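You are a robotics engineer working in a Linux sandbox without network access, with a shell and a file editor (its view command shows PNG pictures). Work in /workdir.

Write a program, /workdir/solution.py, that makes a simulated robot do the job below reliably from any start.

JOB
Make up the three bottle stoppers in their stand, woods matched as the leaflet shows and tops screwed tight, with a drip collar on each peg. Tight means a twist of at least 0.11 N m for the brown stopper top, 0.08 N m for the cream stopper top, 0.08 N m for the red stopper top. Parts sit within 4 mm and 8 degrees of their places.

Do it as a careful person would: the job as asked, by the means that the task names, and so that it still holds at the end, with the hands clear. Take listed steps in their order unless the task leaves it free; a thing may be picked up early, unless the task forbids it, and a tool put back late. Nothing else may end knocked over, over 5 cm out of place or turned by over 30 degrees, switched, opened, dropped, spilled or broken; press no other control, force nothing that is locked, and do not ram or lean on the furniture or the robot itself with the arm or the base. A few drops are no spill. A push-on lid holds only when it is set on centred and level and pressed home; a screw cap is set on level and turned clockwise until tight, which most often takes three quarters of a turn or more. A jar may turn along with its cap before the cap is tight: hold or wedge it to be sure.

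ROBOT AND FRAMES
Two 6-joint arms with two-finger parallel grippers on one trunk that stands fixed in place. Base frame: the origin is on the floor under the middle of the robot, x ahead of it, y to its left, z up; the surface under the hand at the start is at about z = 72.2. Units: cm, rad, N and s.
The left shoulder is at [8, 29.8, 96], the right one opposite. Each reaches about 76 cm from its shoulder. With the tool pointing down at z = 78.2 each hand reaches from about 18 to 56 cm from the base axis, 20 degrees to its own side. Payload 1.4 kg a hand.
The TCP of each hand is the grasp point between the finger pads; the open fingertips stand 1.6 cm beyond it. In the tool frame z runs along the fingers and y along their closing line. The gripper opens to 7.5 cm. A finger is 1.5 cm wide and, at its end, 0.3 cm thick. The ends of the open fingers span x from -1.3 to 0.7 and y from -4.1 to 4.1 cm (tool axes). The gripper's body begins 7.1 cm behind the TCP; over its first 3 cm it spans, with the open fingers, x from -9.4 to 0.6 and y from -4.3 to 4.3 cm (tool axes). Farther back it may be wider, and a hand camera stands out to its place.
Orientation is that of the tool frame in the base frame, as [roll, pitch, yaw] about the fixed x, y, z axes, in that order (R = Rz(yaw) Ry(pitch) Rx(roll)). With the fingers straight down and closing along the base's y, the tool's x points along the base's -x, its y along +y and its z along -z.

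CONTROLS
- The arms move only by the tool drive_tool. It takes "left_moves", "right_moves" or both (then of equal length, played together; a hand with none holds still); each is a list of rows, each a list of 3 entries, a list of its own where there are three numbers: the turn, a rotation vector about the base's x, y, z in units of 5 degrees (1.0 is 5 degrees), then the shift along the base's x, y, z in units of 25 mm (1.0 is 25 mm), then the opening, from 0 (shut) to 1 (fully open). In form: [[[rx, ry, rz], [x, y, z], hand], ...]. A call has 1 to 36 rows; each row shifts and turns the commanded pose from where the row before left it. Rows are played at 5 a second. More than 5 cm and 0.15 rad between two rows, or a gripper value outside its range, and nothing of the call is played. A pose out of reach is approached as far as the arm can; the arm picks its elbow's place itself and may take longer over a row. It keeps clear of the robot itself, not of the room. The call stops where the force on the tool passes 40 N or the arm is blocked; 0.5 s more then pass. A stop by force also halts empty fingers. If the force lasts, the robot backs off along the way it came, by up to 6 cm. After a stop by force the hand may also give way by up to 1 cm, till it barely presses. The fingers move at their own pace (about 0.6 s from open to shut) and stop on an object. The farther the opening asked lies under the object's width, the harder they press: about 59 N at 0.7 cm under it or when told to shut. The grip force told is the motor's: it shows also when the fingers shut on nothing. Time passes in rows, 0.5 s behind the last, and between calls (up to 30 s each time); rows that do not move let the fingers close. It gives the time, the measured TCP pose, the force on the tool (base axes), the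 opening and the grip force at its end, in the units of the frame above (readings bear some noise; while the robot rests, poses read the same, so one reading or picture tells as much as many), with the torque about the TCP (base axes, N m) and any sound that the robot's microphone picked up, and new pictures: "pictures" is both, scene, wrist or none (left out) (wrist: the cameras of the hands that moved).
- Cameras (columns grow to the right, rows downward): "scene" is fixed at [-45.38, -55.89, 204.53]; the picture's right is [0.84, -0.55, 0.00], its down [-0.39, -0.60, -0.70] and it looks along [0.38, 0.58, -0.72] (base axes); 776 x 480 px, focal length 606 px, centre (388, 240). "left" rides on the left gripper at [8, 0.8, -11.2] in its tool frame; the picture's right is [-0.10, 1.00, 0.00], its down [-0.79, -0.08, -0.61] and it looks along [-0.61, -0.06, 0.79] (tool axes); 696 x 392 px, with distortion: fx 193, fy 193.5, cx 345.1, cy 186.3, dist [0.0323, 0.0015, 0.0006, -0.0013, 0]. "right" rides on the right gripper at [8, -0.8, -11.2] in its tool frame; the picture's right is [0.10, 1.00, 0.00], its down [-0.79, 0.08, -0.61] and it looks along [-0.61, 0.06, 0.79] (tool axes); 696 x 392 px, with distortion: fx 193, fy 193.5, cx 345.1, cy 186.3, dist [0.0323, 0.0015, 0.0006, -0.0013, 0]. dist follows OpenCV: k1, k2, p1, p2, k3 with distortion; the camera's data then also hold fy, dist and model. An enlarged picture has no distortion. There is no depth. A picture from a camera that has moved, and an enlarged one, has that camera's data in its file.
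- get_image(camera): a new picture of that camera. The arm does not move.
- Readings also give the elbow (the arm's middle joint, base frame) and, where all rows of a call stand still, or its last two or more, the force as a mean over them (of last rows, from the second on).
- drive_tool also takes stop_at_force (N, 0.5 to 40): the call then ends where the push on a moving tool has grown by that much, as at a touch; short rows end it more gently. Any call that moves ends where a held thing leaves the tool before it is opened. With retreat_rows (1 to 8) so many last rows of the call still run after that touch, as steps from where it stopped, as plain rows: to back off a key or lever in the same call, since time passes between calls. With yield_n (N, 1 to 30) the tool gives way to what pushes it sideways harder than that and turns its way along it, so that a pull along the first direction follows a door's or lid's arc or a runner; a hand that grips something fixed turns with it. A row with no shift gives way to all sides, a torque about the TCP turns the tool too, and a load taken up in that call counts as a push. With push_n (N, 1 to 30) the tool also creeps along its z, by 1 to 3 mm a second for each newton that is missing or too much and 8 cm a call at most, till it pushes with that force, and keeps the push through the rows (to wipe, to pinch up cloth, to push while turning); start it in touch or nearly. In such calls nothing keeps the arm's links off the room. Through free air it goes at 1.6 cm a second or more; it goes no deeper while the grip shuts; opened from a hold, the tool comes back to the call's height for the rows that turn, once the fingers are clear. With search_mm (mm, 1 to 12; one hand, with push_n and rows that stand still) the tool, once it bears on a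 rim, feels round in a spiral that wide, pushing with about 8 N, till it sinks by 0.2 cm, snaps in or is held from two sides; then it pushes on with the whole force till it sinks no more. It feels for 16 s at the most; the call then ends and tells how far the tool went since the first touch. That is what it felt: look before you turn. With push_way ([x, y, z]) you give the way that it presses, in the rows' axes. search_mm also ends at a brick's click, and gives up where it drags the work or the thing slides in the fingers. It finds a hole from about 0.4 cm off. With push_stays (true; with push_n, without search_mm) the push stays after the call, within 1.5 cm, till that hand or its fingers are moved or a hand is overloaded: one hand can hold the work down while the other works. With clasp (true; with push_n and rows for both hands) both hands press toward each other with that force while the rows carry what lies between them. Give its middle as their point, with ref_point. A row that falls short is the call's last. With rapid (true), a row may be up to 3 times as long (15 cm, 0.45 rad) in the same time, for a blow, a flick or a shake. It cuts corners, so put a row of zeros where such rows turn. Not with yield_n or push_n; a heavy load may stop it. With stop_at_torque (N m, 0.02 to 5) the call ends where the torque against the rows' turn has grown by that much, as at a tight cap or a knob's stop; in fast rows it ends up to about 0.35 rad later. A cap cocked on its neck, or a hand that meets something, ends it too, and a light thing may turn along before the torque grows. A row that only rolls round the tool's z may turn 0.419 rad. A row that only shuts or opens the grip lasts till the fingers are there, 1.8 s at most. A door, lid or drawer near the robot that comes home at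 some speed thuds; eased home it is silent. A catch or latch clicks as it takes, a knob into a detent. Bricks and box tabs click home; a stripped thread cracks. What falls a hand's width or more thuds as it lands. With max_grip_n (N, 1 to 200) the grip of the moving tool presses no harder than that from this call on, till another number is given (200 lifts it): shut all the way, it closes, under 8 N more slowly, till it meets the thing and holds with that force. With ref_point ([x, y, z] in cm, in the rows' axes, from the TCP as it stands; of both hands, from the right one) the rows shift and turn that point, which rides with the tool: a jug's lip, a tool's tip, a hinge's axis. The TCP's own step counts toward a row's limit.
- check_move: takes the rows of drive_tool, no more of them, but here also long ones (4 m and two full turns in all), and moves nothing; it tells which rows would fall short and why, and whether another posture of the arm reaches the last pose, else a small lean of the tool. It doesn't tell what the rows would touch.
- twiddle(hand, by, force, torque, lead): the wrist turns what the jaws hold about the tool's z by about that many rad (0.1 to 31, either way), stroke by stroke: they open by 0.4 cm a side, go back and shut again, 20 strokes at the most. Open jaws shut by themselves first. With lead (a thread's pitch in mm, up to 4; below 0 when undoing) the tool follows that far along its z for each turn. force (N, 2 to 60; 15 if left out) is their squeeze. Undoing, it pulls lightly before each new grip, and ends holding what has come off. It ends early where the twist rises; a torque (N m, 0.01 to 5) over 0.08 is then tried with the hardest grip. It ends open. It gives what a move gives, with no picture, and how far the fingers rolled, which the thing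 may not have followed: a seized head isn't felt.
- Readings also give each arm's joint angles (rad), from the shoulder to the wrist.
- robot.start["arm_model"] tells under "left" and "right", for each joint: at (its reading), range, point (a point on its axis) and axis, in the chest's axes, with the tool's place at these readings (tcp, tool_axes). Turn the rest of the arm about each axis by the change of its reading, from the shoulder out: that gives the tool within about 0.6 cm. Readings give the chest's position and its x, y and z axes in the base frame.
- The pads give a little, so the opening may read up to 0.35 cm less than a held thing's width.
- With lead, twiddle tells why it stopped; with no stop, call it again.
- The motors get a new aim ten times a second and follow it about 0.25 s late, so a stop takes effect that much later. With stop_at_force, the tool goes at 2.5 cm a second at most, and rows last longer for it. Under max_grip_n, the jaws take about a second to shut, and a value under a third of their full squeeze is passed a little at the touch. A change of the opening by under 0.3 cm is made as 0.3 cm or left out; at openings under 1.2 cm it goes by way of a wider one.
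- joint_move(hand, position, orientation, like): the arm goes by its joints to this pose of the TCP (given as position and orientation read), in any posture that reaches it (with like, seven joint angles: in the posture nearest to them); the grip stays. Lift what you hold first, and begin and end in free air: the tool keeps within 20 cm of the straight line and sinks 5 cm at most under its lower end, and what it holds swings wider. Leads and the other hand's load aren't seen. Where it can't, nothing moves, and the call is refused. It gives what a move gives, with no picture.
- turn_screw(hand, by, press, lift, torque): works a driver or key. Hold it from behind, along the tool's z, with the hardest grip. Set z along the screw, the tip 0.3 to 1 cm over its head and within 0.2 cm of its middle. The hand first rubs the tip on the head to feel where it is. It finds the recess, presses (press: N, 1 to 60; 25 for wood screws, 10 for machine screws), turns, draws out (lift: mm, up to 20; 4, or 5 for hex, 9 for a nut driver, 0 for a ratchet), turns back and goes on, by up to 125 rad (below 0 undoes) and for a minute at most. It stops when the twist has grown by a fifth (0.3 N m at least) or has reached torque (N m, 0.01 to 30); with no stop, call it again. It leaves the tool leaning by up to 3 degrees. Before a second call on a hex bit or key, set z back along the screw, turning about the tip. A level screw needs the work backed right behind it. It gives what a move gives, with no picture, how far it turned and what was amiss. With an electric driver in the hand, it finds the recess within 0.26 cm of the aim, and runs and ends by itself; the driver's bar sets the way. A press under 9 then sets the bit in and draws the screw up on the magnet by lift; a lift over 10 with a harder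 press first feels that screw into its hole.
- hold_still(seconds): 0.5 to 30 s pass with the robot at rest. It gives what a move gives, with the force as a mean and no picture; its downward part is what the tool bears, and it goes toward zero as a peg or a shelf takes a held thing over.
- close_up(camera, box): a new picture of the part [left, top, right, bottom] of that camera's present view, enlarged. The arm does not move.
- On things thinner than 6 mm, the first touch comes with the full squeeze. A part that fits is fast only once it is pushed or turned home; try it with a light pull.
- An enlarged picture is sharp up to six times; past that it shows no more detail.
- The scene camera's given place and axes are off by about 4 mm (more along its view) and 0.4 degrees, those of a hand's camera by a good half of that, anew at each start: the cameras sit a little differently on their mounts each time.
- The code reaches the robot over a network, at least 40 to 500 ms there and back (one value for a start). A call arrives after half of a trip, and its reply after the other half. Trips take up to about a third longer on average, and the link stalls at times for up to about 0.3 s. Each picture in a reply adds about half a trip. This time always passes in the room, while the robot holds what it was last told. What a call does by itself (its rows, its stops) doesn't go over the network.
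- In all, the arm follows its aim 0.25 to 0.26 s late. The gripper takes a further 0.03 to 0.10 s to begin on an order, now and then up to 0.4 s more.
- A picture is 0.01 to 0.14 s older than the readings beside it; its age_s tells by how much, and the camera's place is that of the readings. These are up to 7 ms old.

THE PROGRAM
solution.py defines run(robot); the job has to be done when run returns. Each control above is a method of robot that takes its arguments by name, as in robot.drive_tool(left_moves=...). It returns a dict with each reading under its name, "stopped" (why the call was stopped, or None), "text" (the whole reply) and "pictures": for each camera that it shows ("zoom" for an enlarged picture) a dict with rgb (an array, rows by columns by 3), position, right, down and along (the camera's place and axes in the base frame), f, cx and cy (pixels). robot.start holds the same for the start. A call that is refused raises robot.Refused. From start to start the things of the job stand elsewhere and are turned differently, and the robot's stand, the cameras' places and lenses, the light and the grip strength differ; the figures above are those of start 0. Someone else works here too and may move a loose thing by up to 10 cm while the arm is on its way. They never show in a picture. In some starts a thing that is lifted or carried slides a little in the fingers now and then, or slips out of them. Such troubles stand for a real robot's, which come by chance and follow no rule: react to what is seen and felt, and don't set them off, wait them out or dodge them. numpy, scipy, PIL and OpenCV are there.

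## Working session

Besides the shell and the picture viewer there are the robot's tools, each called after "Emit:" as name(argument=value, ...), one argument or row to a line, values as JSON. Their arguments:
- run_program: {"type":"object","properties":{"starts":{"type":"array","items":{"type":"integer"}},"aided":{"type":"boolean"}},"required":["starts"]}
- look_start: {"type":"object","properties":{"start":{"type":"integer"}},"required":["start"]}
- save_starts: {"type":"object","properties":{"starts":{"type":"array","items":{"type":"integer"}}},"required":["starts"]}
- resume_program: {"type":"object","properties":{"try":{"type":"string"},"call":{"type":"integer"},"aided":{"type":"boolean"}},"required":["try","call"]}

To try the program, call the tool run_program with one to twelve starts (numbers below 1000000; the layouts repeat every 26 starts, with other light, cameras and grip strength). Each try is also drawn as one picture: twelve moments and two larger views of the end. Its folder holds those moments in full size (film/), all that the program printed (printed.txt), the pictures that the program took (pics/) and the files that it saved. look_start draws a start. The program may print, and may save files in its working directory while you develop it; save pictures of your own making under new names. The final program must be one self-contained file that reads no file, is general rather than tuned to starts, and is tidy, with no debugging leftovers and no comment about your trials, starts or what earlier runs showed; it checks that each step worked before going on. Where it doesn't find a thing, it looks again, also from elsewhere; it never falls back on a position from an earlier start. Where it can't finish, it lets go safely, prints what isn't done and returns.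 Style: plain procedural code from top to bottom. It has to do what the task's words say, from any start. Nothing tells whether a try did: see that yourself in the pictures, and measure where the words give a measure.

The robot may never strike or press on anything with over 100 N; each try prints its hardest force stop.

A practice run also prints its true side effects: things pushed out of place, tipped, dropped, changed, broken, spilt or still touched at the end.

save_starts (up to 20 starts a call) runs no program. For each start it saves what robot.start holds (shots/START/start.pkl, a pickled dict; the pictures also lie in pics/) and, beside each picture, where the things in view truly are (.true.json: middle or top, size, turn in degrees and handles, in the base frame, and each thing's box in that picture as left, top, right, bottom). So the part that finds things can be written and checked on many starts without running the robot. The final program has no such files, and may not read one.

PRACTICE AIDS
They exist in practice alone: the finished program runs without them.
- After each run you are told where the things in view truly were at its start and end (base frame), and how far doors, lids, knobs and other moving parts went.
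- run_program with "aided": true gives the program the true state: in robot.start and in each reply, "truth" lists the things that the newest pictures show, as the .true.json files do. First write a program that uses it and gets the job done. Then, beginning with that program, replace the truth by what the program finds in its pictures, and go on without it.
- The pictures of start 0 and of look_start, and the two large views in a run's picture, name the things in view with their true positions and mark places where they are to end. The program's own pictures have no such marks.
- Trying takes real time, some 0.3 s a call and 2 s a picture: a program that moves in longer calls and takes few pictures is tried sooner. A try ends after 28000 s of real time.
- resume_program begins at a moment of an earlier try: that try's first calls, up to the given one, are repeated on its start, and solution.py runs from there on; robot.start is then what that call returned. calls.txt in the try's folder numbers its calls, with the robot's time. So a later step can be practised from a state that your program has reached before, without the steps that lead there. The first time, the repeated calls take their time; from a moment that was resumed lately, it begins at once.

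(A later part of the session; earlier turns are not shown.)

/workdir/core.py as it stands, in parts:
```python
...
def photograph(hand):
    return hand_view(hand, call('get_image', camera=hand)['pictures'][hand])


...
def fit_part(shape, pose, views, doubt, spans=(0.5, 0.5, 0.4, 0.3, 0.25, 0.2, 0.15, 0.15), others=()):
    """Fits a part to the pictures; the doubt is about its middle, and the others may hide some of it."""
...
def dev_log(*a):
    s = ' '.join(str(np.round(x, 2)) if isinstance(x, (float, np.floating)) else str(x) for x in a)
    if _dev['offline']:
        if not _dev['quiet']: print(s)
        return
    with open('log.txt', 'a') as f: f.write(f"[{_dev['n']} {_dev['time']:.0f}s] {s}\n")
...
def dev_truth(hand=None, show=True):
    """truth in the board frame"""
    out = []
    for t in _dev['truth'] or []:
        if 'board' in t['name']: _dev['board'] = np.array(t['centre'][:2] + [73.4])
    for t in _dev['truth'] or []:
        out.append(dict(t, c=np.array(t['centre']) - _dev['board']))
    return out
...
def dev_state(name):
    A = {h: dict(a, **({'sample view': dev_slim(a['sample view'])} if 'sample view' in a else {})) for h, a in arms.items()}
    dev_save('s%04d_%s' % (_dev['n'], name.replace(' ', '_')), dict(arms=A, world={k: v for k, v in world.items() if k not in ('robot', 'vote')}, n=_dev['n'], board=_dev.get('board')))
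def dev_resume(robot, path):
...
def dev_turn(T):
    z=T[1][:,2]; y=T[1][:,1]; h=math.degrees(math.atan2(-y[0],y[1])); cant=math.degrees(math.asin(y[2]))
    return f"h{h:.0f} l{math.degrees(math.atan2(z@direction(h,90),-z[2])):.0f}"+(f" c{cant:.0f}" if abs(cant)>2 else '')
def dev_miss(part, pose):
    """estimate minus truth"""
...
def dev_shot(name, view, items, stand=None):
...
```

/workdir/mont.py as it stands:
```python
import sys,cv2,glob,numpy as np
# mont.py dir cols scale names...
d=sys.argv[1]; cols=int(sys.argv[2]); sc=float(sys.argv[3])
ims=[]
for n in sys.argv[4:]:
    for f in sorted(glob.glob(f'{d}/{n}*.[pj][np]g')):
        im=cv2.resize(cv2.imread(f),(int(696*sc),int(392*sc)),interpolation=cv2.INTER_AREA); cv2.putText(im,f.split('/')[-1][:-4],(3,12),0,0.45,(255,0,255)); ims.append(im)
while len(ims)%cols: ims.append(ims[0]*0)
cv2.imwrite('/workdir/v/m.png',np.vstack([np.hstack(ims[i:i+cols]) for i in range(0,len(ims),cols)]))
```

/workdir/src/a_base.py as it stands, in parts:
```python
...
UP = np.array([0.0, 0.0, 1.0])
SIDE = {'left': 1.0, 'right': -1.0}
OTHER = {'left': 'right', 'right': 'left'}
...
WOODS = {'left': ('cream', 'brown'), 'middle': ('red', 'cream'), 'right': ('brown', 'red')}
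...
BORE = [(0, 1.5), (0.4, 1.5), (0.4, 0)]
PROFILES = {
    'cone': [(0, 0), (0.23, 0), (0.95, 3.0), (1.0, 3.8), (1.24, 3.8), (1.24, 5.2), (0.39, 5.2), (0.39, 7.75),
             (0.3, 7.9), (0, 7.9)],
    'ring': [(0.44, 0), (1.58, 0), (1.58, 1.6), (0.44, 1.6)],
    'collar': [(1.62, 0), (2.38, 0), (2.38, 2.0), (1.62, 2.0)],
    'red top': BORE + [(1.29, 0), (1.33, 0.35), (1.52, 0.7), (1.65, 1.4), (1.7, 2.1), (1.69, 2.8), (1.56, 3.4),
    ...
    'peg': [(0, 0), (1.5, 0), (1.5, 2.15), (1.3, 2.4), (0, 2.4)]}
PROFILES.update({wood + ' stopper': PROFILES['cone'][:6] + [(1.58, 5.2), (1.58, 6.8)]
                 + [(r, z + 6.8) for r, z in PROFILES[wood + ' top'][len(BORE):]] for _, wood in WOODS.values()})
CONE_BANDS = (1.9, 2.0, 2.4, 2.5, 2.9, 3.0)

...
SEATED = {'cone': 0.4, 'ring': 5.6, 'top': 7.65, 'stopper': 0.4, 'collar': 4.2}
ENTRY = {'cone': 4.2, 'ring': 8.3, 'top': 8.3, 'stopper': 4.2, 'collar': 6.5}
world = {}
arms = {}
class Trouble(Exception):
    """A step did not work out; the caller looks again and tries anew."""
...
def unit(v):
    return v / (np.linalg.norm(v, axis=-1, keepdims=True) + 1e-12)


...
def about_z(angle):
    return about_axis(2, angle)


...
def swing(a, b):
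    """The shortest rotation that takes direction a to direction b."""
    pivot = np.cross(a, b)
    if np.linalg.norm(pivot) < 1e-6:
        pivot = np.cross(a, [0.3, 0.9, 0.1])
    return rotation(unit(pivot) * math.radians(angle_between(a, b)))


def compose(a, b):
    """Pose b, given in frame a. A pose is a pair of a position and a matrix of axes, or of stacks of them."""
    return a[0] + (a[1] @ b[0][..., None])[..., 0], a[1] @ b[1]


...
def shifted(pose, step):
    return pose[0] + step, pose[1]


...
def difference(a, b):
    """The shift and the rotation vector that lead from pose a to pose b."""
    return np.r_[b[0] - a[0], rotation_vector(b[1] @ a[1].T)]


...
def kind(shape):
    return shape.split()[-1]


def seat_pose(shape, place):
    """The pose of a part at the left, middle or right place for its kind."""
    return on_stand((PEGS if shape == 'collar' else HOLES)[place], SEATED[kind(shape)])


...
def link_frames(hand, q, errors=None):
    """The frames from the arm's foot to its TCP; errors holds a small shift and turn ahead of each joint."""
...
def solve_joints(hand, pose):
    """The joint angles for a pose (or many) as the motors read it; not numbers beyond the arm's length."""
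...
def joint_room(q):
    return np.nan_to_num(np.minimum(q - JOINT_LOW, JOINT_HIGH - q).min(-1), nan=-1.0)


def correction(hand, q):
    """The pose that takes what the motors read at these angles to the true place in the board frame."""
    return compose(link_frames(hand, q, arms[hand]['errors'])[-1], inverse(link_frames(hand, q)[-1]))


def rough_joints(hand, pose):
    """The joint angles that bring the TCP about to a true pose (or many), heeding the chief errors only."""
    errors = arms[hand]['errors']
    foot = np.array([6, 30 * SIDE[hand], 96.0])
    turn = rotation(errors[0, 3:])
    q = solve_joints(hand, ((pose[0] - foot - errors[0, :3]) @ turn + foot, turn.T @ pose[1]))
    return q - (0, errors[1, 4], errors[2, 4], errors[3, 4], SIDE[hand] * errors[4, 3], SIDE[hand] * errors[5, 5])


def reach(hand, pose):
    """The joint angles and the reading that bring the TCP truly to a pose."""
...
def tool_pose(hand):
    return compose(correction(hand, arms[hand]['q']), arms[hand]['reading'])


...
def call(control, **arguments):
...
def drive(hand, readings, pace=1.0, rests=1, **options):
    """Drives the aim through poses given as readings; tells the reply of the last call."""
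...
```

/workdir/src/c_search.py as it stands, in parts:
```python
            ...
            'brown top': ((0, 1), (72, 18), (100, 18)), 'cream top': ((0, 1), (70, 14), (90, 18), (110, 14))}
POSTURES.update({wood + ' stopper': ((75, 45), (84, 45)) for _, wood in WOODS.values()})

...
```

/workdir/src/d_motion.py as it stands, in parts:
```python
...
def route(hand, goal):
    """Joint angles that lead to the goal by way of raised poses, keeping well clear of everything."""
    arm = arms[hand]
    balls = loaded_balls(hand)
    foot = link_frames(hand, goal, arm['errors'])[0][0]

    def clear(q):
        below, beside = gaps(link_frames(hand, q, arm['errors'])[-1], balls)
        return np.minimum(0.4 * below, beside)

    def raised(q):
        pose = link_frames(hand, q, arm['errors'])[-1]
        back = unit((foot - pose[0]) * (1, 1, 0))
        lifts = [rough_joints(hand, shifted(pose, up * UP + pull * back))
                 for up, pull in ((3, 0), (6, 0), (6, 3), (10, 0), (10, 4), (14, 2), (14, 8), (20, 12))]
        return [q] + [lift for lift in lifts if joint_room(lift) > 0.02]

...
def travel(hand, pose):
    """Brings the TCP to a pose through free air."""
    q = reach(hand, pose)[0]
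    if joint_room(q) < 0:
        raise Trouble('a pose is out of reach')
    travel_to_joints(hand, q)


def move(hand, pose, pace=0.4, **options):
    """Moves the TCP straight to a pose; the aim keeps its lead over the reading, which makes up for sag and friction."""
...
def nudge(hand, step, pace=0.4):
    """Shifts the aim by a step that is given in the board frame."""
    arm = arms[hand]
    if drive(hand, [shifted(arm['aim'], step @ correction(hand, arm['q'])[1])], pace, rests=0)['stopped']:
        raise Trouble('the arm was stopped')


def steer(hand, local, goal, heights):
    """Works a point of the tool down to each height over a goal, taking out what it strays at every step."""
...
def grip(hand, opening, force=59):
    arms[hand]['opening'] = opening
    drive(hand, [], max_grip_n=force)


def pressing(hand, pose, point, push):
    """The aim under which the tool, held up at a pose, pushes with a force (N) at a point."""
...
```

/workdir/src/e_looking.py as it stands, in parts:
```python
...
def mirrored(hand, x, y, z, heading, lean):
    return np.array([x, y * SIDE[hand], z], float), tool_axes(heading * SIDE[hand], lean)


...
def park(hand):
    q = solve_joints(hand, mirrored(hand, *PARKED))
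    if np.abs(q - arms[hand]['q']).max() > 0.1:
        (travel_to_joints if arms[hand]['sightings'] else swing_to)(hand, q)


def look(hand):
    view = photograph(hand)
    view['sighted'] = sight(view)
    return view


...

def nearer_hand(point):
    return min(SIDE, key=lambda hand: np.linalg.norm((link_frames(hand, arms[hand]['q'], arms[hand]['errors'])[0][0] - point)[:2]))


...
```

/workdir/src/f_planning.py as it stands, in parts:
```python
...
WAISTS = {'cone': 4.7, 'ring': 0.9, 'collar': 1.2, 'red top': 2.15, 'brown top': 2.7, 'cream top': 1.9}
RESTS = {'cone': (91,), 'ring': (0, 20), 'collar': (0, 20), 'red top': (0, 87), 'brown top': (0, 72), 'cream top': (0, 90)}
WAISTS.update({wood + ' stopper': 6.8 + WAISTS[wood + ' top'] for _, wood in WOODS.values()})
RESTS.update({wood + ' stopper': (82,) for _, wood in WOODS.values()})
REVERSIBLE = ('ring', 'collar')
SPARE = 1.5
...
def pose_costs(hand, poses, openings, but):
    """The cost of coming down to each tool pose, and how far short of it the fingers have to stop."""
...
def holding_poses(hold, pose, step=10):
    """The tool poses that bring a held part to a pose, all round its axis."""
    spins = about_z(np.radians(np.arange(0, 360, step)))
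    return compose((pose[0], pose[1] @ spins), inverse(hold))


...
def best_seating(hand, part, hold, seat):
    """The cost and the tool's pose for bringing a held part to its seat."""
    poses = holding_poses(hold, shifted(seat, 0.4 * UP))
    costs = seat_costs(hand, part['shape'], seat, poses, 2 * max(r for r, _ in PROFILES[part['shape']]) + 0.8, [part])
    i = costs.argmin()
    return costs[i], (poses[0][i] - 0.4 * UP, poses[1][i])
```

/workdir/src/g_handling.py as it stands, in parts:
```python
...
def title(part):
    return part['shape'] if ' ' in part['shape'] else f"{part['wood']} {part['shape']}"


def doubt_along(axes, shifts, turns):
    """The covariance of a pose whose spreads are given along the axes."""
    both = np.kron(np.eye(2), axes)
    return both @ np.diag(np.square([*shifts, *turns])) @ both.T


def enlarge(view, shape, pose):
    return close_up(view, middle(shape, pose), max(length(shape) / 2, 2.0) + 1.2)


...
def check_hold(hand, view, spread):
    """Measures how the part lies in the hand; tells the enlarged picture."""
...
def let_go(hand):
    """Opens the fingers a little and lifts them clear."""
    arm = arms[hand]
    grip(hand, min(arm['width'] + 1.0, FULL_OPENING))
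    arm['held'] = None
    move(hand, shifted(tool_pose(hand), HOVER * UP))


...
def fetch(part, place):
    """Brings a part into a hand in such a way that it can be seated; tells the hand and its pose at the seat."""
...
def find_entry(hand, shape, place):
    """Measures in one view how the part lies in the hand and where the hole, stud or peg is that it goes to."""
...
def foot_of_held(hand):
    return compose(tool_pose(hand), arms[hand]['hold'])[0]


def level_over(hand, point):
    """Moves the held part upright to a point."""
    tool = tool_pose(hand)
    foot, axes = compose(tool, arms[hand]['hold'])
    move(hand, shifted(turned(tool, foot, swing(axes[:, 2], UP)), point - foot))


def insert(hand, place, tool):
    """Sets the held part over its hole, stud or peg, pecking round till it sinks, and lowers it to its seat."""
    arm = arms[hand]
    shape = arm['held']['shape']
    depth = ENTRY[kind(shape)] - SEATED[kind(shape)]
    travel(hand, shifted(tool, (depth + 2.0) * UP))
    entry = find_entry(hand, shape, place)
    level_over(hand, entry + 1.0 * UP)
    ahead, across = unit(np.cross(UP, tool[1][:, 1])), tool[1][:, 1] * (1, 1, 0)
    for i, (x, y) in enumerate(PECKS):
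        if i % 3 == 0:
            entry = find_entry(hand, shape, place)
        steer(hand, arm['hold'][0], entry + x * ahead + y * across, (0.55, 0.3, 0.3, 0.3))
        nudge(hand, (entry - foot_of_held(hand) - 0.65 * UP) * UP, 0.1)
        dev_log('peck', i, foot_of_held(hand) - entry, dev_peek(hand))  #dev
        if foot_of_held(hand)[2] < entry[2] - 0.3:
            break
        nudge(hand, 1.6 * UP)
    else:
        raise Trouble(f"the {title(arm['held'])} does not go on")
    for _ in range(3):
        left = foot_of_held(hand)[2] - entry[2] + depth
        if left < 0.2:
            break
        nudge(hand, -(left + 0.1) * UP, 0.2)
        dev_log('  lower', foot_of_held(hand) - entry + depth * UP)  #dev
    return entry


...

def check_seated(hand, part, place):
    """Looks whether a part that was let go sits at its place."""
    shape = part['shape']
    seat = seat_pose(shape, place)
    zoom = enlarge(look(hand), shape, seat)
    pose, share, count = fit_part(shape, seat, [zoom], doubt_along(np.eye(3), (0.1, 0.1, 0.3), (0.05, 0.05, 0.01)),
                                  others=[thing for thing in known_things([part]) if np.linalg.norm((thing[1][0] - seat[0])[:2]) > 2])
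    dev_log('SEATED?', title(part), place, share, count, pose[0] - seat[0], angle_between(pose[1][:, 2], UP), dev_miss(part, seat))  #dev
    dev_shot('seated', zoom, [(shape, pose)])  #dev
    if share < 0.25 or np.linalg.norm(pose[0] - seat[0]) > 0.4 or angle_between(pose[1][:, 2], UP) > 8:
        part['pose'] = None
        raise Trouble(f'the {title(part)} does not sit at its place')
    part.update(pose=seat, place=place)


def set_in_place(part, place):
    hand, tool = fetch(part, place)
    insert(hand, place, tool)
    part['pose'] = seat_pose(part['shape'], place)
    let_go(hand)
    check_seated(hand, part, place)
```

```bash
cd /workdir && python - <<'EOF'
a=open('src/a_base.py').read()
old=a[a.index("PROFILES.update({wood"):a.index("CONE_BANDS =")]
a=a.replace(old,'''# A stopper is a cone, a ring and a top in one; its top stands higher while it is loose.
TOP_HEIGHTS = {f'{state} {wood} stopper': (wood + ' top', height)
               for _, wood in WOODS.values() for state, height in (('loose', 7.2), ('tight', 6.8))}
PROFILES.update({shape: PROFILES['cone'][:6] + [(1.58, 5.2), (1.58, height)]
                 + [(r, z + height) for r, z in PROFILES[top][len(BORE):]] for shape, (top, height) in TOP_HEIGHTS.items()})
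''')
open('src/a_base.py','w').write(a)
c=open('src/c_search.py').read()
c=c.replace("POSTURES.update({wood + ' stopper': ((75, 45), (84, 45)) for _, wood in WOODS.values()})","POSTURES.update({shape: ((75, 45), (84, 45)) for shape in TOP_HEIGHTS})")
open('src/c_search.py','w').write(c)
f=open('src/f_planning.py').read()
f=f.replace('''WAISTS.update({wood + ' stopper': 6.8 + WAISTS[wood + ' top'] for _, wood in WOODS.values()})
RESTS.update({wood + ' stopper': (82,) for _, wood in WOODS.values()})
''','''WAISTS.update({shape: height + WAISTS[top] for shape, (top, height) in TOP_HEIGHTS.items()})
RESTS.update({shape: (82,) for shape in TOP_HEIGHTS})
''')
open('src/f_planning.py','w').write(f)

g=open('src/g_handling.py').read()
old=g[g.index("def insert("):g.index("def check_seated")]
new='''# Where the pecks come down, outward from the shoulder and to the side. A part that is pressed on a rim slides outward.
PECKS = [(-0.12, 0), (-0.12, 0), (0, 0), (-0.25, 0), (0.15, 0), (-0.1, 0.13), (-0.1, -0.13), (0, 0), (-0.1, 0.22), (-0.1, -0.22)]


def insert(hand, place, tool):
    """Sets the held part over its hole, stud or peg, pecks till it sinks, and lowers it to its seat."""
    arm = arms[hand]
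    shape = arm['held']['shape']
    depth = ENTRY[kind(shape)] - SEATED[kind(shape)]
    travel(hand, shifted(tool, (depth + 2.0) * UP))
    entry = find_entry(hand, shape, place)
    level_over(hand, entry + 1.3 * UP)
    outward = unit((entry - shoulder(hand)) * (1, 1, 0))
    sideways = np.cross(UP, outward)
    for i, (out, side) in enumerate(PECKS):
        if i % 2 == 0:
            entry = find_entry(hand, shape, place)
        goal = entry + out * outward + side * sideways
        steer(hand, arm['hold'][0], goal, (0.9, 0.5))
        for _ in range(2):
            stray = (goal - foot_of_held(hand)) @ sideways
            if abs(stray) > 0.08:
                nudge(hand, stray * sideways)
        free, height = arm['aim'], foot_of_held(hand)[2] - entry[2]
        dev_log('peck', i, 'from', (foot_of_held(hand) - entry) @ np.array([outward, sideways, UP]).T)  #dev
        nudge(hand, -(height + 1.2) * UP, 0.15)
        for _ in range(4):
            miss = entry + side * sideways - foot_of_held(hand)
            dev_log('   at', (foot_of_held(hand) - entry) @ np.array([outward, sideways, UP]).T)  #dev
            if miss[2] > 0.35:
                drive(hand, [shifted(free, -(height + depth + 0.3) * UP)], 0.2, rests=0)
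                return entry
            nudge(hand, unit(miss * (1, 1, 0)) * np.clip(1.5 * np.linalg.norm(miss[:2]), 0.15, 0.35), 0.2)
        drive(hand, [shifted(free, 1.2 * UP)], 0.4, rests=0)
    raise Trouble(f"the {title(arm['held'])} does not go on")


def press_home(hand, entry):
    """Pushes the held part down till it is at the height of its seat."""
    shape = arms[hand]['held']['shape']
    for _ in range(4):
        left = foot_of_held(hand)[2] - entry[2] + ENTRY[kind(shape)] - SEATED[kind(shape)]
        dev_log('  home', foot_of_held(hand) - entry, left)  #dev
        if left < 0.15:
            break
        nudge(hand, -min(left + 0.3, 1.0) * UP, 0.2)


'''
g=g.replace(old,new)
g=g[:g.index("def set_in_place")]+'''def set_in_place(hand, place, tool):
    part = arms[hand]['held']
    press_home(hand, insert(hand, place, tool))
    part['pose'] = seat_pose(part['shape'], place)
    let_go(hand)
    check_seated(hand, part, place)


# ---------------------------------------------------------------- screwing a top on

# Where the left hand turns a cone, in the base frame and mirrored for the right: x, y, z, heading and lean.
MEETING = (36, -6, 100, -75, 92)
PITCH = 1.5
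TIGHT = 0.25


def start_thread(hand, entry):
    """Turns the held top clockwise on its stud as far as the hand can go, pressing lightly."""
    arm = arms[hand]
    foot = foot_of_held(hand)
    tool = shifted(tool_pose(hand), (entry - foot) * (1, 1, 0))
    centre = np.r_[entry[:2], foot[2]]
    poses = compose((centre, about_z(-np.radians(np.arange(0, 121, 5)))), shifted(tool, -centre))
    free = np.isfinite(pose_costs(hand, poses, arm['width'], [])[0]) | (np.arange(len(poses[0])) < 8)
    count = np.r_[free, False].argmin()
    if drive(hand, [pressing(hand, pose, centre, -3 * UP) for pose in zip(poses[0][:count], poses[1][:count])], 0.7)['stopped']:
        raise Trouble('the arm was stopped')
    dev_log('stroke', 5 * (count - 1), foot_of_held(hand) - entry)  #dev
    drive(hand, [reach(hand, (poses[0][count - 1], poses[1][count - 1]))[1]], rests=0)


def lift_stopper(hand, place):
    """Lifts the held top. If its cone and ring come along, they are one loose stopper from then on."""
    arm = arms[hand]
    top, below = arm['held'], [part for part in world['parts'] if part['place'] == place and part['shape'] != 'collar']
    shape = f"loose {top['wood']} stopper"
    drive(hand, [reach(hand, shifted(tool_pose(hand), 5.5 * UP))[1]], 0.25, rests=0)
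    hold = compose(arm['hold'], (-TOP_HEIGHTS[shape][1] * UP, np.eye(3)))
    view = look(hand)
    hanging = compose(view['tool'], hold)
    zoom = enlarge(view, 'cone', hanging)
    shares = [fit_part('cone', pose, [dict(zoom, blocked=0 * zoom['blocked'])], doubt_along(np.eye(3), (0.2,) * 3, (0.04,) * 3),
                       others=[('ring', compose(pose, (5.2 * UP, np.eye(3))))])[1] for pose in (hanging, seat_pose('cone', place))]
    dev_log('LIFTED?', shares, dev_miss(dict(shape='cone'), hanging))  #dev
    dev_shot('lifted', zoom, [('cone', hanging)])  #dev
    if shares[0] < max(shares[1], 0.25):
        return False
    stopper = dict(shape=shape, wood=top['wood'], pose=None, place=None)
    world['parts'] = [part for part in world['parts'] if not any(part is used for used in below + [top])] + [stopper]
    arm.update(held=stopper, hold=hold)
    return True


def tighten(holder):
    """Holds a loose stopper out by its top while the other hand screws the cone in."""
    turner = OTHER[holder]
    stopper = arms[holder]['held']
    reading = mirrored(turner, *MEETING)
    grasp = compose(correction(turner, solve_joints(turner, reading)), reading)
    poses = holding_poses(arms[holder]['hold'], shifted(grasp, -2.6 * grasp[1][:, 2]))
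    i = joint_room(rough_joints(holder, poses)).argmax()
    grip(holder, 0)
    travel(holder, (poses[0][i], poses[1][i]))
    dev_log('MEET', holder, dev_turn((poses[0][i], poses[1][i])), joint_room(arms[holder]['q']))  #dev
    check_hold(holder, look(holder), 0.3)
    stopper['pose'] = compose(tool_pose(holder), arms[holder]['hold'])
    arms[turner]['opening'] = 4.5
    travel(turner, shifted(grasp, -8 * grasp[1][:, 2]))
    zoom = enlarge(look(turner), stopper['shape'], stopper['pose'])
    pose, share, count = fit_part(stopper['shape'], stopper['pose'], [zoom], doubt_along(np.eye(3), (0.3,) * 3, (0.03,) * 3))
    dev_log('  seen', share, count, difference(stopper['pose'], pose), dev_miss(stopper, pose))  #dev
    dev_shot('meet', zoom, [(stopper['shape'], pose)])  #dev
    axis = pose[1][:, 2]
    grasp = pose[0] + 2.6 * axis, swing(grasp[1][:, 2], axis) @ grasp[1]
    move(turner, shifted(grasp, -2.5 * axis))
    move(turner, grasp)
    steer(turner, np.zeros(3), grasp[0], (0,))
    dev_state('meet')  #dev
    for _ in range(3):
        reply = call('twiddle', hand=turner, by=24, force=20, torque=TIGHT, lead=PITCH)
        dev_log('twiddle', arms[turner]['width'], difference(grasp, tool_pose(turner)))  #dev
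        dev_shot('twiddled', enlarge(look(turner), stopper['shape'], pose), [])  #dev
        dev_shot('twiddled', enlarge(look(holder), stopper['shape'], pose), [])  #dev
        break
    arms[turner]['aim'] = arms[turner]['reading']
    grip(turner, 4.5)
    move(turner, shifted(tool_pose(turner), -8 * axis))
    park(turner)
    old = stopper['shape']
    stopper.update(shape=old.replace('loose', 'tight'), pose=None)
    arms[holder]['hold'] = compose(arms[holder]['hold'], (0.4 * UP, np.eye(3)))
    check_hold(holder, look(holder), 0.2)
'''
open('src/g_handling.py','w').write(g)
e=open('src/e_looking.py').read()
e=e.replace('''def nearer_hand(point):
    return min(SIDE, key=lambda hand: np.linalg.norm((link_frames(hand, arms[hand]['q'], arms[hand]['errors'])[0][0] - point)[:2]))
''','''def nearer_hand(point):
    return min(SIDE, key=lambda hand: np.linalg.norm((shoulder(hand) - point)[:2]))
''')
open('src/e_looking.py','w').write(e)
a=open('src/a_base.py').read()
a=a.replace('''def rough_joints(''','''def shoulder(hand):
    return np.array([6, 30 * SIDE[hand], 96.0]) + arms[hand]['errors'][0, :3]


def rough_joints(''')
open('src/a_base.py','w').write(a)
d=open('src/d_motion.py').read()
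d=d.replace('''    foot = link_frames(hand, goal, arm['errors'])[0][0]
''','').replace("back = unit((foot - pose[0])","back = unit((shoulder(hand) - pose[0])")
open('src/d_motion.py','w').write(d)
EOF
cat > exp11.py <<'EOF'
def run(robot):
    dev_resume(robot, '/workdir/runs/021_start13/s0112_cone.pkl')
    part = [p for p in world['parts'] if title(p) == 'brown ring'][0]
    hand, tool = fetch(part, 'right'); set_in_place(hand, 'right', tool)
    dev_state('ring')
    part = [p for p in world['parts'] if title(p) == 'red top'][0]
    hand, tool = fetch(part, 'right')
    for k in range(3):
        start_thread(hand, insert(hand, 'right', tool))
        if lift_stopper(hand, 'right'): break
    else: return
    dev_state('lifted')
    tighten(hand)
    dev_state('tight')
    part = arms[hand]['held']
    set_in_place(hand, 'right', best_seating(hand, part, arms[hand]['hold'], seat_pose(part['shape'], 'right'))[1])
    dev_state('stopper')
    part = min([p for p in world['parts'] if p['shape'] == 'collar'], key=lambda p: p['pose'][0][1])
    hand, tool = fetch(part, 'right'); set_in_place(hand, 'right', tool)
EOF
python build.py exp11.py; cat > last.sh <<'EOF'
d=$(ls -d /workdir/runs/* | tail -1); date; echo $d; grep -v "${1:-sight\|steer}" $d/log.txt | sed 's/np.float64//g; s/\[ /[/g; s/  */ /g; s/ \]/]/g' | cut -c1-${2:-260}; ls $d | grep pkl | tr '\n' ' '
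EOF
```

```text
shadows shoulder in solve_joints
```

Emit:
resume_program(
  try="021_start13",
  call=112,
  aided=true,
)

```text
start 13: the program ran to its end; ended at 340 s after 132 calls; force stops 0; side effects: none; picture: runs/023_start13/film.png
truly, at the start (base frame, cm): steel stopper cone middle [41.6, 23.4, 77.3], turned -37.0 degrees; cream spacer ring middle [46.5, 39.2, 74.2], turned -34.0 degrees; steel stopper cone middle [63.3, 39.4, 77.3], turned 112.0 degrees; red spacer ring middle [45.3, 31.9, 74.2], turned -161.0 degrees; steel stopper cone middle [62.4, 30.9, 77.3], turned 127.0 degrees; brown spacer ring middle [36.3, 28.6, 74.2], turned 106.0 degrees; wide drip collar middle [41.9, -1.7, 74.4], turned -120.0 degrees; wide drip collar middle [57.0, -30.9, 74.4], turned -156.0 degrees; brown stopper top middle [37.5, -31.9, 75.1], turned -164.0 degrees; cream stopper top middle [37.8, -23.3, 75.1], turned 76.0 degrees; red stopper top middle [42.0, -15.1, 75.2], turned -74.0 degrees
truly, at the end (base frame, cm): steel stopper cone middle [41.6, 23.4, 77.3], turned -37.0 degrees; cream spacer ring middle [46.5, 39.2, 74.2], turned -34.0 degrees; steel stopper cone middle [63.3, 39.4, 77.3], turned 112.0 degrees; red spacer ring middle [45.3, 31.9, 74.2], turned -161.0 degrees; steel stopper cone middle [53.5, -1.8, 77.7], turned -179.0 degrees; brown spacer ring middle [53.6, -1.8, 79.8], turned -146.0 degrees; wide drip collar middle [41.9, -1.7, 74.4], turned -120.0 degrees; wide drip collar middle [53.5, -6.9, 78.6], turned -86.0 degrees; brown stopper top middle [37.5, -31.9, 75.1], turned -164.0 degrees; cream stopper top middle [37.8, -23.3, 75.1], turned 76.0 degrees; red stopper top middle [53.5, -1.8, 82.8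], turned -73.0 degrees; walnut stopper stand middle [53.5, 4.0, 76.7], turned -90.0 degrees; stopper parts board middle [47.5, 4.0, 74.8], turned -90.0 degrees; stopper set leaflet middle [83.3, 10.1, 85.5], turned -78.0 degrees
```

```bash
cd /workdir && sh last.sh 'sight\|steer\|  stand' 420 | head -110
```

```text
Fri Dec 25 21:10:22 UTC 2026
/workdir/runs/023_start13
[112 0s] PLAN brown ring left 0.48 h-24 l30 opening 4.64 stations 0
[115 144s] confirm brown ring [(0.76)] 62 moved [-0.02 0.04 -0.12] err [0.05 0. 0.] tilt 0.3/0
[119 149s] gripped 3.1 of 3.14 waist [0.05 0.07 1.24]
[122 151s] hold brown ring 0.72 62 slid [-0.13 -0.04 0.05] [1.74 0.83 -0.99] err [0.1 -0.04 0.01] tilt 2.5/2 ray [0.76 -0.41 -0.51]
[122 151s] seating 0.42 h-24 l30 detour 20.0
[125 155s] hold brown ring 0.76 62 slid [-0.02 0.16 0.04] [-0.05 0.2 0.04] err [0.16 0.03 -0.04] tilt 0.6/1 ray [0.77 -0.39 -0.51]
[126 155s] entry 0.52 63 [0.03 -0.04 0.02] nominal [0.08 0.02 0.02]
[129 157s] hold brown ring 0.78 62 slid [0.01 -0.13 -0.01] [-0.13 -0.04 0.08] err [0.15 0.11 0.01] tilt 0.0/0 ray [0.77 -0.4 -0.5]
[130 157s] entry 0.52 63 [0.03 -0.05 0.04] nominal [0.11 0.08 0.]
[133 160s] peck 0 from [-0.28 0.03 0.39]
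[134 162s] at [0.29 -0.13 0.02]
[135 162s] at [-0.09 -0.05 -0.05]
[136 163s] at [-0.11 0.01 -0.1]
[137 164s] at [-0.06 0.03 -0.06]
[143 170s] peck 1 from [-0.03 -0.01 0.31]
[144 171s] at [0.05 -0.18 -0.94]
[145 172s] home [0.02 0.04 -2.64] 0.06
[149 175s] SEATED? brown ring right 0.63 62 [0.11 0.09 -0.05] 1.74 err [0.1 -0.1 0.] tilt 0.0/0
[149 175s] PLAN red top right 0.2 h40 l30 opening 4.85 stations 0
[153 184s] confirm red top [(0.68)] 62 moved [0.05 0.18 -0.18] err [0.04 0.22 -0.09] tilt 0.2/0
[157 190s] gripped 3.24 of 3.35 waist [0.11 0.11 1.11]
[160 191s] hold red top 0.62 70 slid [-0.04 0.12 0.13] [0. -0.66 -0.] err [0.04 0.25 -0.17] tilt 0.4/1 ray [0.6 0.56 -0.58]
[160 191s] seating 0.19 h50 l29 detour 20.0
[163 195s] hold red top 0.66 70 slid [-0.01 -0.05 0.05] [0.05 0.22 -0.03] err [0.07 0.1 -0.03] tilt 0.1/1 ray [0.5 0.65 -0.58]
[164 195s] entry 0.53 21 [-0.1 0.08 0.03] nominal [-0.03 0.1 -0.02]
[167 197s] hold red top 0.66 70 slid [-0. -0.01 -0.09] [-0.01 0.01 0.01] err [-0.02 0.1 -0.02] tilt 0.2/1 ray [0.49 0.65 -0.58]
[168 197s] entry 0.59 22 [-0.09 0.08 0.03] nominal [-0.08 0.12 0.03]
[170 199s] peck 0 from [-0.05 0.01 0.59]
[171 201s] at [0.14 0.02 -0.76]
[173 205s] stroke 70 [0.08 -0.01 -0.78]
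[177 208s] LIFTED? [(0.6025897617045329), (0.22293164225872644)] err [0.19 -0.09 -0.03] tilt 0.4/1
[179 214s] MEET right h-72 l-60 c24 0.52
[181 214s] hold loose red stopper 0.56 198 slid [0.03 0.03 0.01] [0.05 0.44 -0.03] err [0.1 -0.06 0.01] tilt 85.9/86 ray [0.05 0.79 -0.61]
[184 219s] seen 0.5 216 [0.01 0.41 -0.2 0.01 0. 0.01] err [0.13 0.35 -0.23] tilt 86.4/86
[187 286s] call twiddle {'hand': 'left', 'by': 24, 'force': 20, 'torque': 0.25, 'lead': 1.5} fingers rolled: 1.606|strokes: 4
[187 286s] twiddle 7.45 [-0.24 -0.71 0.11 0.63 -1.93 0.1]
[193 290s] route left 25.6
[196 297s] hold tight red stopper 0.51 194 slid [0.26 0.02 -0.29] [-0.23 1. 0.14] err [0.14 -0.55 0.36] tilt 88.2/87 ray [0.05 0.8 -0.59]
[199 301s] hold tight red stopper 0.55 194 slid [0.07 -0.03 0.04] [0.03 0.33 -0.02] err [-0.29 -0.22 0.44] tilt 1.1/1 ray [0.46 0.43 -0.78]
[200 301s] entry 0.66 53 [-0.04 -0. 0.08] nominal [-0.05 0. 0.08]
[203 303s] hold tight red stopper 0.54 194 slid [-0.02 -0.05 -0.01] [0.04 0.04 -0.02] err [-0.21 -0.2 0.4] tilt 0.7/0 ray [0.47 0.42 -0.78]
[204 303s] entry 0.68 53 [-0.03 0.01 0.08] nominal [-0.06 0.01 0.1]
[206 306s] peck 0 from [-0.36 -0.01 0.09]
[207 307s] at [-0.27 -0.04 -0.87]
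[208 308s] home [-0.19 -0.2 -3.47] 0.33
[209 309s] home [-0.19 -0.15 -3.54] 0.26
[210 310s] home [-0.12 -0.21 -3.57] 0.23
[211 311s] home [-0.12 -0.16 -3.57] 0.23
[216 314s] SEATED? tight red stopper right 0.49 138 [-0.12 -0.15 0.33] 1.09 err [0. 0. 0.05] tilt 0.0/0
[216 314s] PLAN red collar right 0.15 h11 l25 opening 6.26 stations 0
[219 318s] confirm red collar [(0.66)] 123 moved [0.04 -0.01 0.1] err [0.19 0.07 0.06] tilt 0.2/0
[223 323s] gripped 4.59 of 4.76 waist [-0.17 0.1 0.89]
[226 325s] hold red collar 0.65 115 slid [-0.05 0.08 0.09] [0.43 0.06 -0.2] err [0.23 0.19 0.08] tilt 0.9/1 ray [0.79 0.19 -0.58]
[226 325s] seating 0.18 h81 l25 detour 20.0
[229 329s] hold red collar 0.58 115 slid [0.04 0.05 -0.08] [-0.36 0.16 0.17] err [0. -0.05 0.04] tilt 0.5/0 ray [0.09 0.81 -0.57]
[230 329s] entry 0.5 59 [-0.04 0.07 0.15] nominal [-0.03 0.04 0.09]
[233 330s] hold red collar 0.59 115 slid [0.1 -0.11 -0.08] [-0.08 -0.13 0.04] err [0.06 0.07 0.03] tilt 0.5/1 ray [0.09 0.82 -0.57]
[234 330s] entry 0.63 38 [-0.04 0.09 0.14] nominal [-0.03 0.08 0.06]
[238 335s] peck 0 from [0.02 -0.01 0.68]
[239 336s] at [0.08 -0.09 -1.02]
[240 337s] home [0.08 -0.06 -2.3] -0.0
[244 340s] SEATED? red collar right 0.53 121 [-0.03 0.06 0.14] 0.84 err [0. -0.1 0.] tilt 0.0/0
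s0149_ring.pkl s0177_lifted.pkl s0186_meet.pkl s0196_tight.pkl s0216_stopper.pkl 
```

```bash
cd /workdir && d=runs/023_start13; ls $d | head -50 | tr '\n' ' '; grep -n -i twiddle $d/calls.txt | cut -c1-600; python mont.py $d 2 0.8 z0184 z0189 z0191 z0196
```

```text
calls.txt film film.png log.txt pics printed.txt s0149_ring.pkl s0177_lifted.pkl s0186_meet.pkl s0196_tight.pkl s0216_stopper.pkl solution.py z0115_confirm.jpg z0122_hold.jpg z0125_hold.jpg z0126_entry.jpg z0129_hold.jpg z0130_entry.jpg z0149_seated.jpg z0153_confirm.jpg z0160_hold.jpg z0163_hold.jpg z0164_entry.jpg z0167_hold.jpg z0168_entry.jpg z0177_lifted.jpg z0181_hold.jpg z0184_meet.jpg z0189_twiddled.jpg z0191_twiddled.jpg z0196_hold.jpg z0199_hold.jpg z0200_entry.jpg z0203_hold.jpg z0204_entry.jpg z0216_seated.jpg z0219_confirm.jpg z0226_hold.jpg z0229_hold.jpg z0230_entry.jpg z0233_hold.jpg z0234_entry.jpg z0244_seated.jpg 187:187 285.8 s twiddle
```

View /workdir/v/m.png

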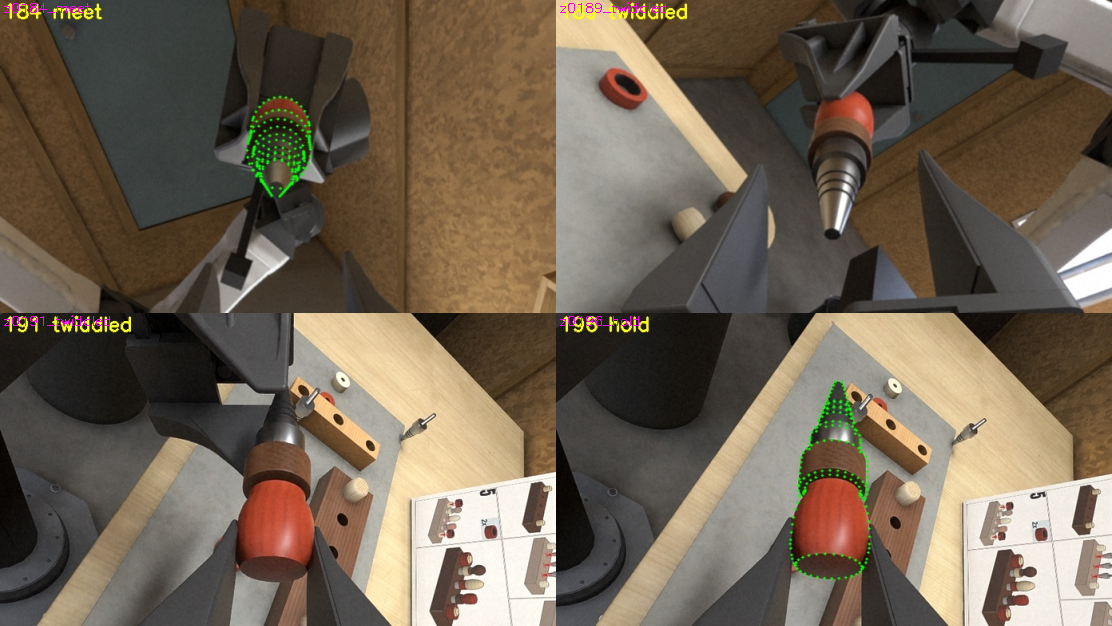

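```bash
cd /workdir && cat > exp12.py <<'EOF'
def run(robot):
    dev_resume(robot, '/workdir/runs/023_start13/s0186_meet.pkl')
    st = arms['right']['held']; T0 = tool_pose('left'); r0 = arms['left']['reading']
    for kw in (dict(by=6, force=20, lead=1.5), dict(by=6, force=20, torque=0.6, lead=1.5), dict(by=3, force=40)):
        reply = call('twiddle', hand='left', **kw)
        dev_log(kw, reply['text'].replace('\n', ' | '), {k: v for k, v in reply.items() if not k.startswith(('left', 'right', 'chest', 'text', 'truth', 'pictures'))})
        d = difference(r0, arms['left']['reading']); dev_log('   moved', d[:3] @ r0[1], d[3:] @ r0[1], arms['left']['q'])
        photograph('right')
        dev_log('   truth', [(t['name'], t['centre'], t['yaw']) for t in dev_truth() if t['c'][2] > 15])
EOF
python build.py exp12.py
```

```text
shadows shoulder in solve_joints
```

Emit:
resume_program(
  try="023_start13",
  call=186,
  aided=true,
)

```text
start 13: the program ran to its end; ended at 232 s after 6 calls; force stops 0; side effects: sp top2 is still touched; picture: runs/024_start13/film.png
truly, at the start (base frame, cm): steel stopper cone middle [41.6, 23.4, 77.3], turned -37.0 degrees; cream spacer ring middle [46.5, 39.2, 74.2], turned -34.0 degrees; steel stopper cone middle [63.3, 39.4, 77.3], turned 112.0 degrees; red spacer ring middle [45.3, 31.9, 74.2], turned -161.0 degrees; steel stopper cone middle [62.4, 30.9, 77.3], turned 127.0 degrees; brown spacer ring middle [36.3, 28.6, 74.2], turned 106.0 degrees; wide drip collar middle [41.9, -1.7, 74.4], turned -120.0 degrees; wide drip collar middle [57.0, -30.9, 74.4], turned -156.0 degrees; brown stopper top middle [37.5, -31.9, 75.1], turned -164.0 degrees; cream stopper top middle [37.8, -23.3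, 75.1], turned 76.0 degrees; red stopper top middle [42.0, -15.1, 75.2], turned -74.0 degrees
truly, at the end (base frame, cm): steel stopper cone middle [41.6, 23.4, 77.3], turned -37.0 degrees; cream spacer ring middle [46.5, 39.2, 74.2], turned -34.0 degrees; steel stopper cone middle [63.3, 39.4, 77.3], turned 112.0 degrees; red spacer ring middle [45.3, 31.9, 74.2], turned -161.0 degrees; steel stopper cone middle [53.6, -1.8, 77.7], turned 56.0 degrees; wide drip collar middle [41.9, -1.7, 74.4], turned -120.0 degrees; wide drip collar middle [57.0, -30.9, 74.4], turned -156.0 degrees; brown stopper top middle [37.5, -31.9, 75.1], turned -164.0 degrees; cream stopper top middle [37.8, -23.3, 75.1], turned 76.0 degrees; red stopper top middle [38.2, -12.4, 99.7], turned -163.0 degrees; stopper parts board middle [47.5, 4.0, 74.8], turned -90.0 degrees; walnut stopper stand middle [53.5, 4.0, 76.7], turned -90.0 degrees
```

```bash
cd /workdir && sh last.sh 'sight\|steer\|  stand' 1300 | head -110
```

```text
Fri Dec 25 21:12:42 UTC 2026
/workdir/runs/024_start13
[186 0s] resume differs right [0.01 0.1 0.46 0.02 0. 0.]
[187 227s] call twiddle {'hand': 'left', 'by': 6, 'force': 20, 'lead': 1.5} STOPPED fingers rolled: 0.0|strokes: 0|stopped: the jaws are shut, and hold nothing
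[187 227s] {'by': 6, 'force': 20, 'lead': 1.5} time: 227.2 | left_position: [36.22, -5.95, 98.64] | left_orientation: [0.047, 1.515, -1.245] | left_ft_force: [0.1, -0.2, 1.0] | left_mean force: [-0.04, 0.22, 0.61] | left_ft_torque: [0.03, 0.01, 0.02] | left_width: 0.0 | left_gripper_force: 0.1 | left_joint angles: [0.658, 0.279, 0.0, 2.433, -1.21, 0.939, 0.038] | left_elbow: [13.29, 24.3, 121.39] | right_position: [37.67, -13.02, 99.82] | right_orientation: [2.391, -0.78, 2.536] | right_ft_force: [0.7, 0.0, -0.3] | right_mean force: [0.58, -0.09, -0.46] | right_ft_torque: [-0.01, 0.06, -0.01] | right_width: 3.24 | right_gripper_force: 57.3 | right_joint angles: [0.028, 0.351, 0.0, 1.785, 1.025, 0.546, 0.944] | right_elbow: [17.09, -29.7, 120.8] | chest position: [-0.0, -0.01, 96.01] | chest axes: [[1.0, 0.0, 0.0], [0.0, 1.0, 0.0], [0.0, 0.0, 1.0]] | fingers rolled: 0.0 | strokes: 0 | stopped: the jaws are shut, and hold nothing {'stopped': 'the jaws are shut, and hold nothing', 'time': 227.2, 'fingers rolled': 0.0, 'strokes': 0}
[187 227s] moved [0.07 0.03 0.08] [0. -0. 0.] [0.66 0.28 2.43 -1.21 0.94 0.04]
[188 227s] truth [('red stopper top', [38.2, -12.4, 99.7], -163.0)]
[189 230s] call twiddle {'hand': 'left', 'by': 6, 'force': 20, 'torque': 0.6, 'lead': 1.5} STOPPED fingers rolled: 0.0|strokes: 0|stopped: the jaws are shut, and hold nothing
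[189 230s] {'by': 6, 'force': 20, 'torque': 0.6, 'lead': 1.5} time: 229.7 | left_position: [36.21, -5.95, 98.64] | left_orientation: [0.047, 1.515, -1.245] | left_ft_force: [0.0, 0.5, -0.1] | left_mean force: [-0.17, 0.43, 0.65] | left_ft_torque: [-0.01, 0.02, -0.01] | left_width: 0.0 | left_gripper_force: 0.1 | left_joint angles: [0.658, 0.279, 0.0, 2.433, -1.21, 0.939, 0.038] | left_elbow: [13.29, 24.3, 121.39] | right_position: [37.67, -13.02, 99.82] | right_orientation: [2.391, -0.78, 2.536] | right_ft_force: [0.5, -0.4, -0.2] | right_mean force: [0.73, -0.06, -0.46] | right_ft_torque: [-0.03, 0.0, 0.01] | right_width: 3.24 | right_gripper_force: 57.0 | right_joint angles: [0.028, 0.351, 0.0, 1.785, 1.025, 0.546, 0.944] | right_elbow: [17.01, -29.69, 120.81] | chest position: [-0.0, -0.01, 96.01] | chest axes: [[1.0, 0.0, 0.0], [0.0, 1.0, 0.0], [0.0, 0.0, 1.0]] | fingers rolled: 0.0 | strokes: 0 | stopped: the jaws are shut, and hold nothing {'stopped': 'the jaws are shut, and hold nothing', 'time': 229.7, 'fingers rolled': 0.0, 'strokes': 0}
[189 230s] moved [0.07 0.02 0.07] [0. -0. 0.] [0.66 0.28 2.43 -1.21 0.94 0.04]
[190 230s] truth [('red stopper top', [38.2, -12.4, 99.7], -163.0)]
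[191 232s] call twiddle {'hand': 'left', 'by': 3, 'force': 40} STOPPED fingers rolled: 0.0|strokes: 0|stopped: the jaws are shut, and hold nothing
[191 232s] {'by': 3, 'force': 40} time: 232.1 | left_position: [36.21, -5.95, 98.64] | left_orientation: [0.047, 1.515, -1.245] | left_ft_force: [0.4, -0.9, 0.6] | left_mean force: [-0.13, 0.41, 0.48] | left_ft_torque: [0.02, 0.01, 0.01] | left_width: 0.0 | left_gripper_force: 0.1 | left_joint angles: [0.658, 0.279, 0.0, 2.433, -1.21, 0.939, 0.038] | left_elbow: [13.29, 24.3, 121.39] | right_position: [37.67, -13.02, 99.82] | right_orientation: [2.391, -0.78, 2.536] | right_ft_force: [0.5, 0.1, -1.4] | right_mean force: [0.8, 0.13, -0.49] | right_ft_torque: [0.02, 0.01, -0.01] | right_width: 3.24 | right_gripper_force: 57.9 | right_joint angles: [0.028, 0.351, 0.0, 1.785, 1.025, 0.546, 0.944] | right_elbow: [17.01, -29.69, 120.81] | chest position: [-0.0, -0.01, 96.01] | chest axes: [[1.0, 0.0, 0.0], [0.0, 1.0, 0.0], [0.0, 0.0, 1.0]] | fingers rolled: 0.0 | strokes: 0 | stopped: the jaws are shut, and hold nothing {'stopped': 'the jaws are shut, and hold nothing', 'time': 232.1, 'fingers rolled': 0.0, 'strokes': 0}
[191 232s] moved [0.07 0.02 0.07] [0. -0. 0.] [0.66 0.28 2.43 -1.21 0.94 0.04]
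[192 232s] truth [('red stopper top', [38.2, -12.4, 99.7], -163.0)]
```

```bash
cd /workdir && ls runs/023_start13/film; sed -n '180,192p' runs/023_start13/calls.txt
```

```text
00_140s.png
01_148s.png
02_157s.png
03_175s.png
04_184s.png
05_195s.png
06_206s.png
07_219s.png
08_286s.png
09_318s.png
10_336s.png
11_340s.png
180 213.7 s get_image
181 214.0 s close_up
182 218.6 s drive_tool
183 218.8 s get_image
184 219.1 s close_up
185 220.7 s drive_tool
186 221.7 s drive_tool
187 285.8 s twiddle
188 286.0 s get_image
189 286.3 s close_up
190 286.6 s get_image
191 286.8 s close_up
192 288.0 s drive_tool
```

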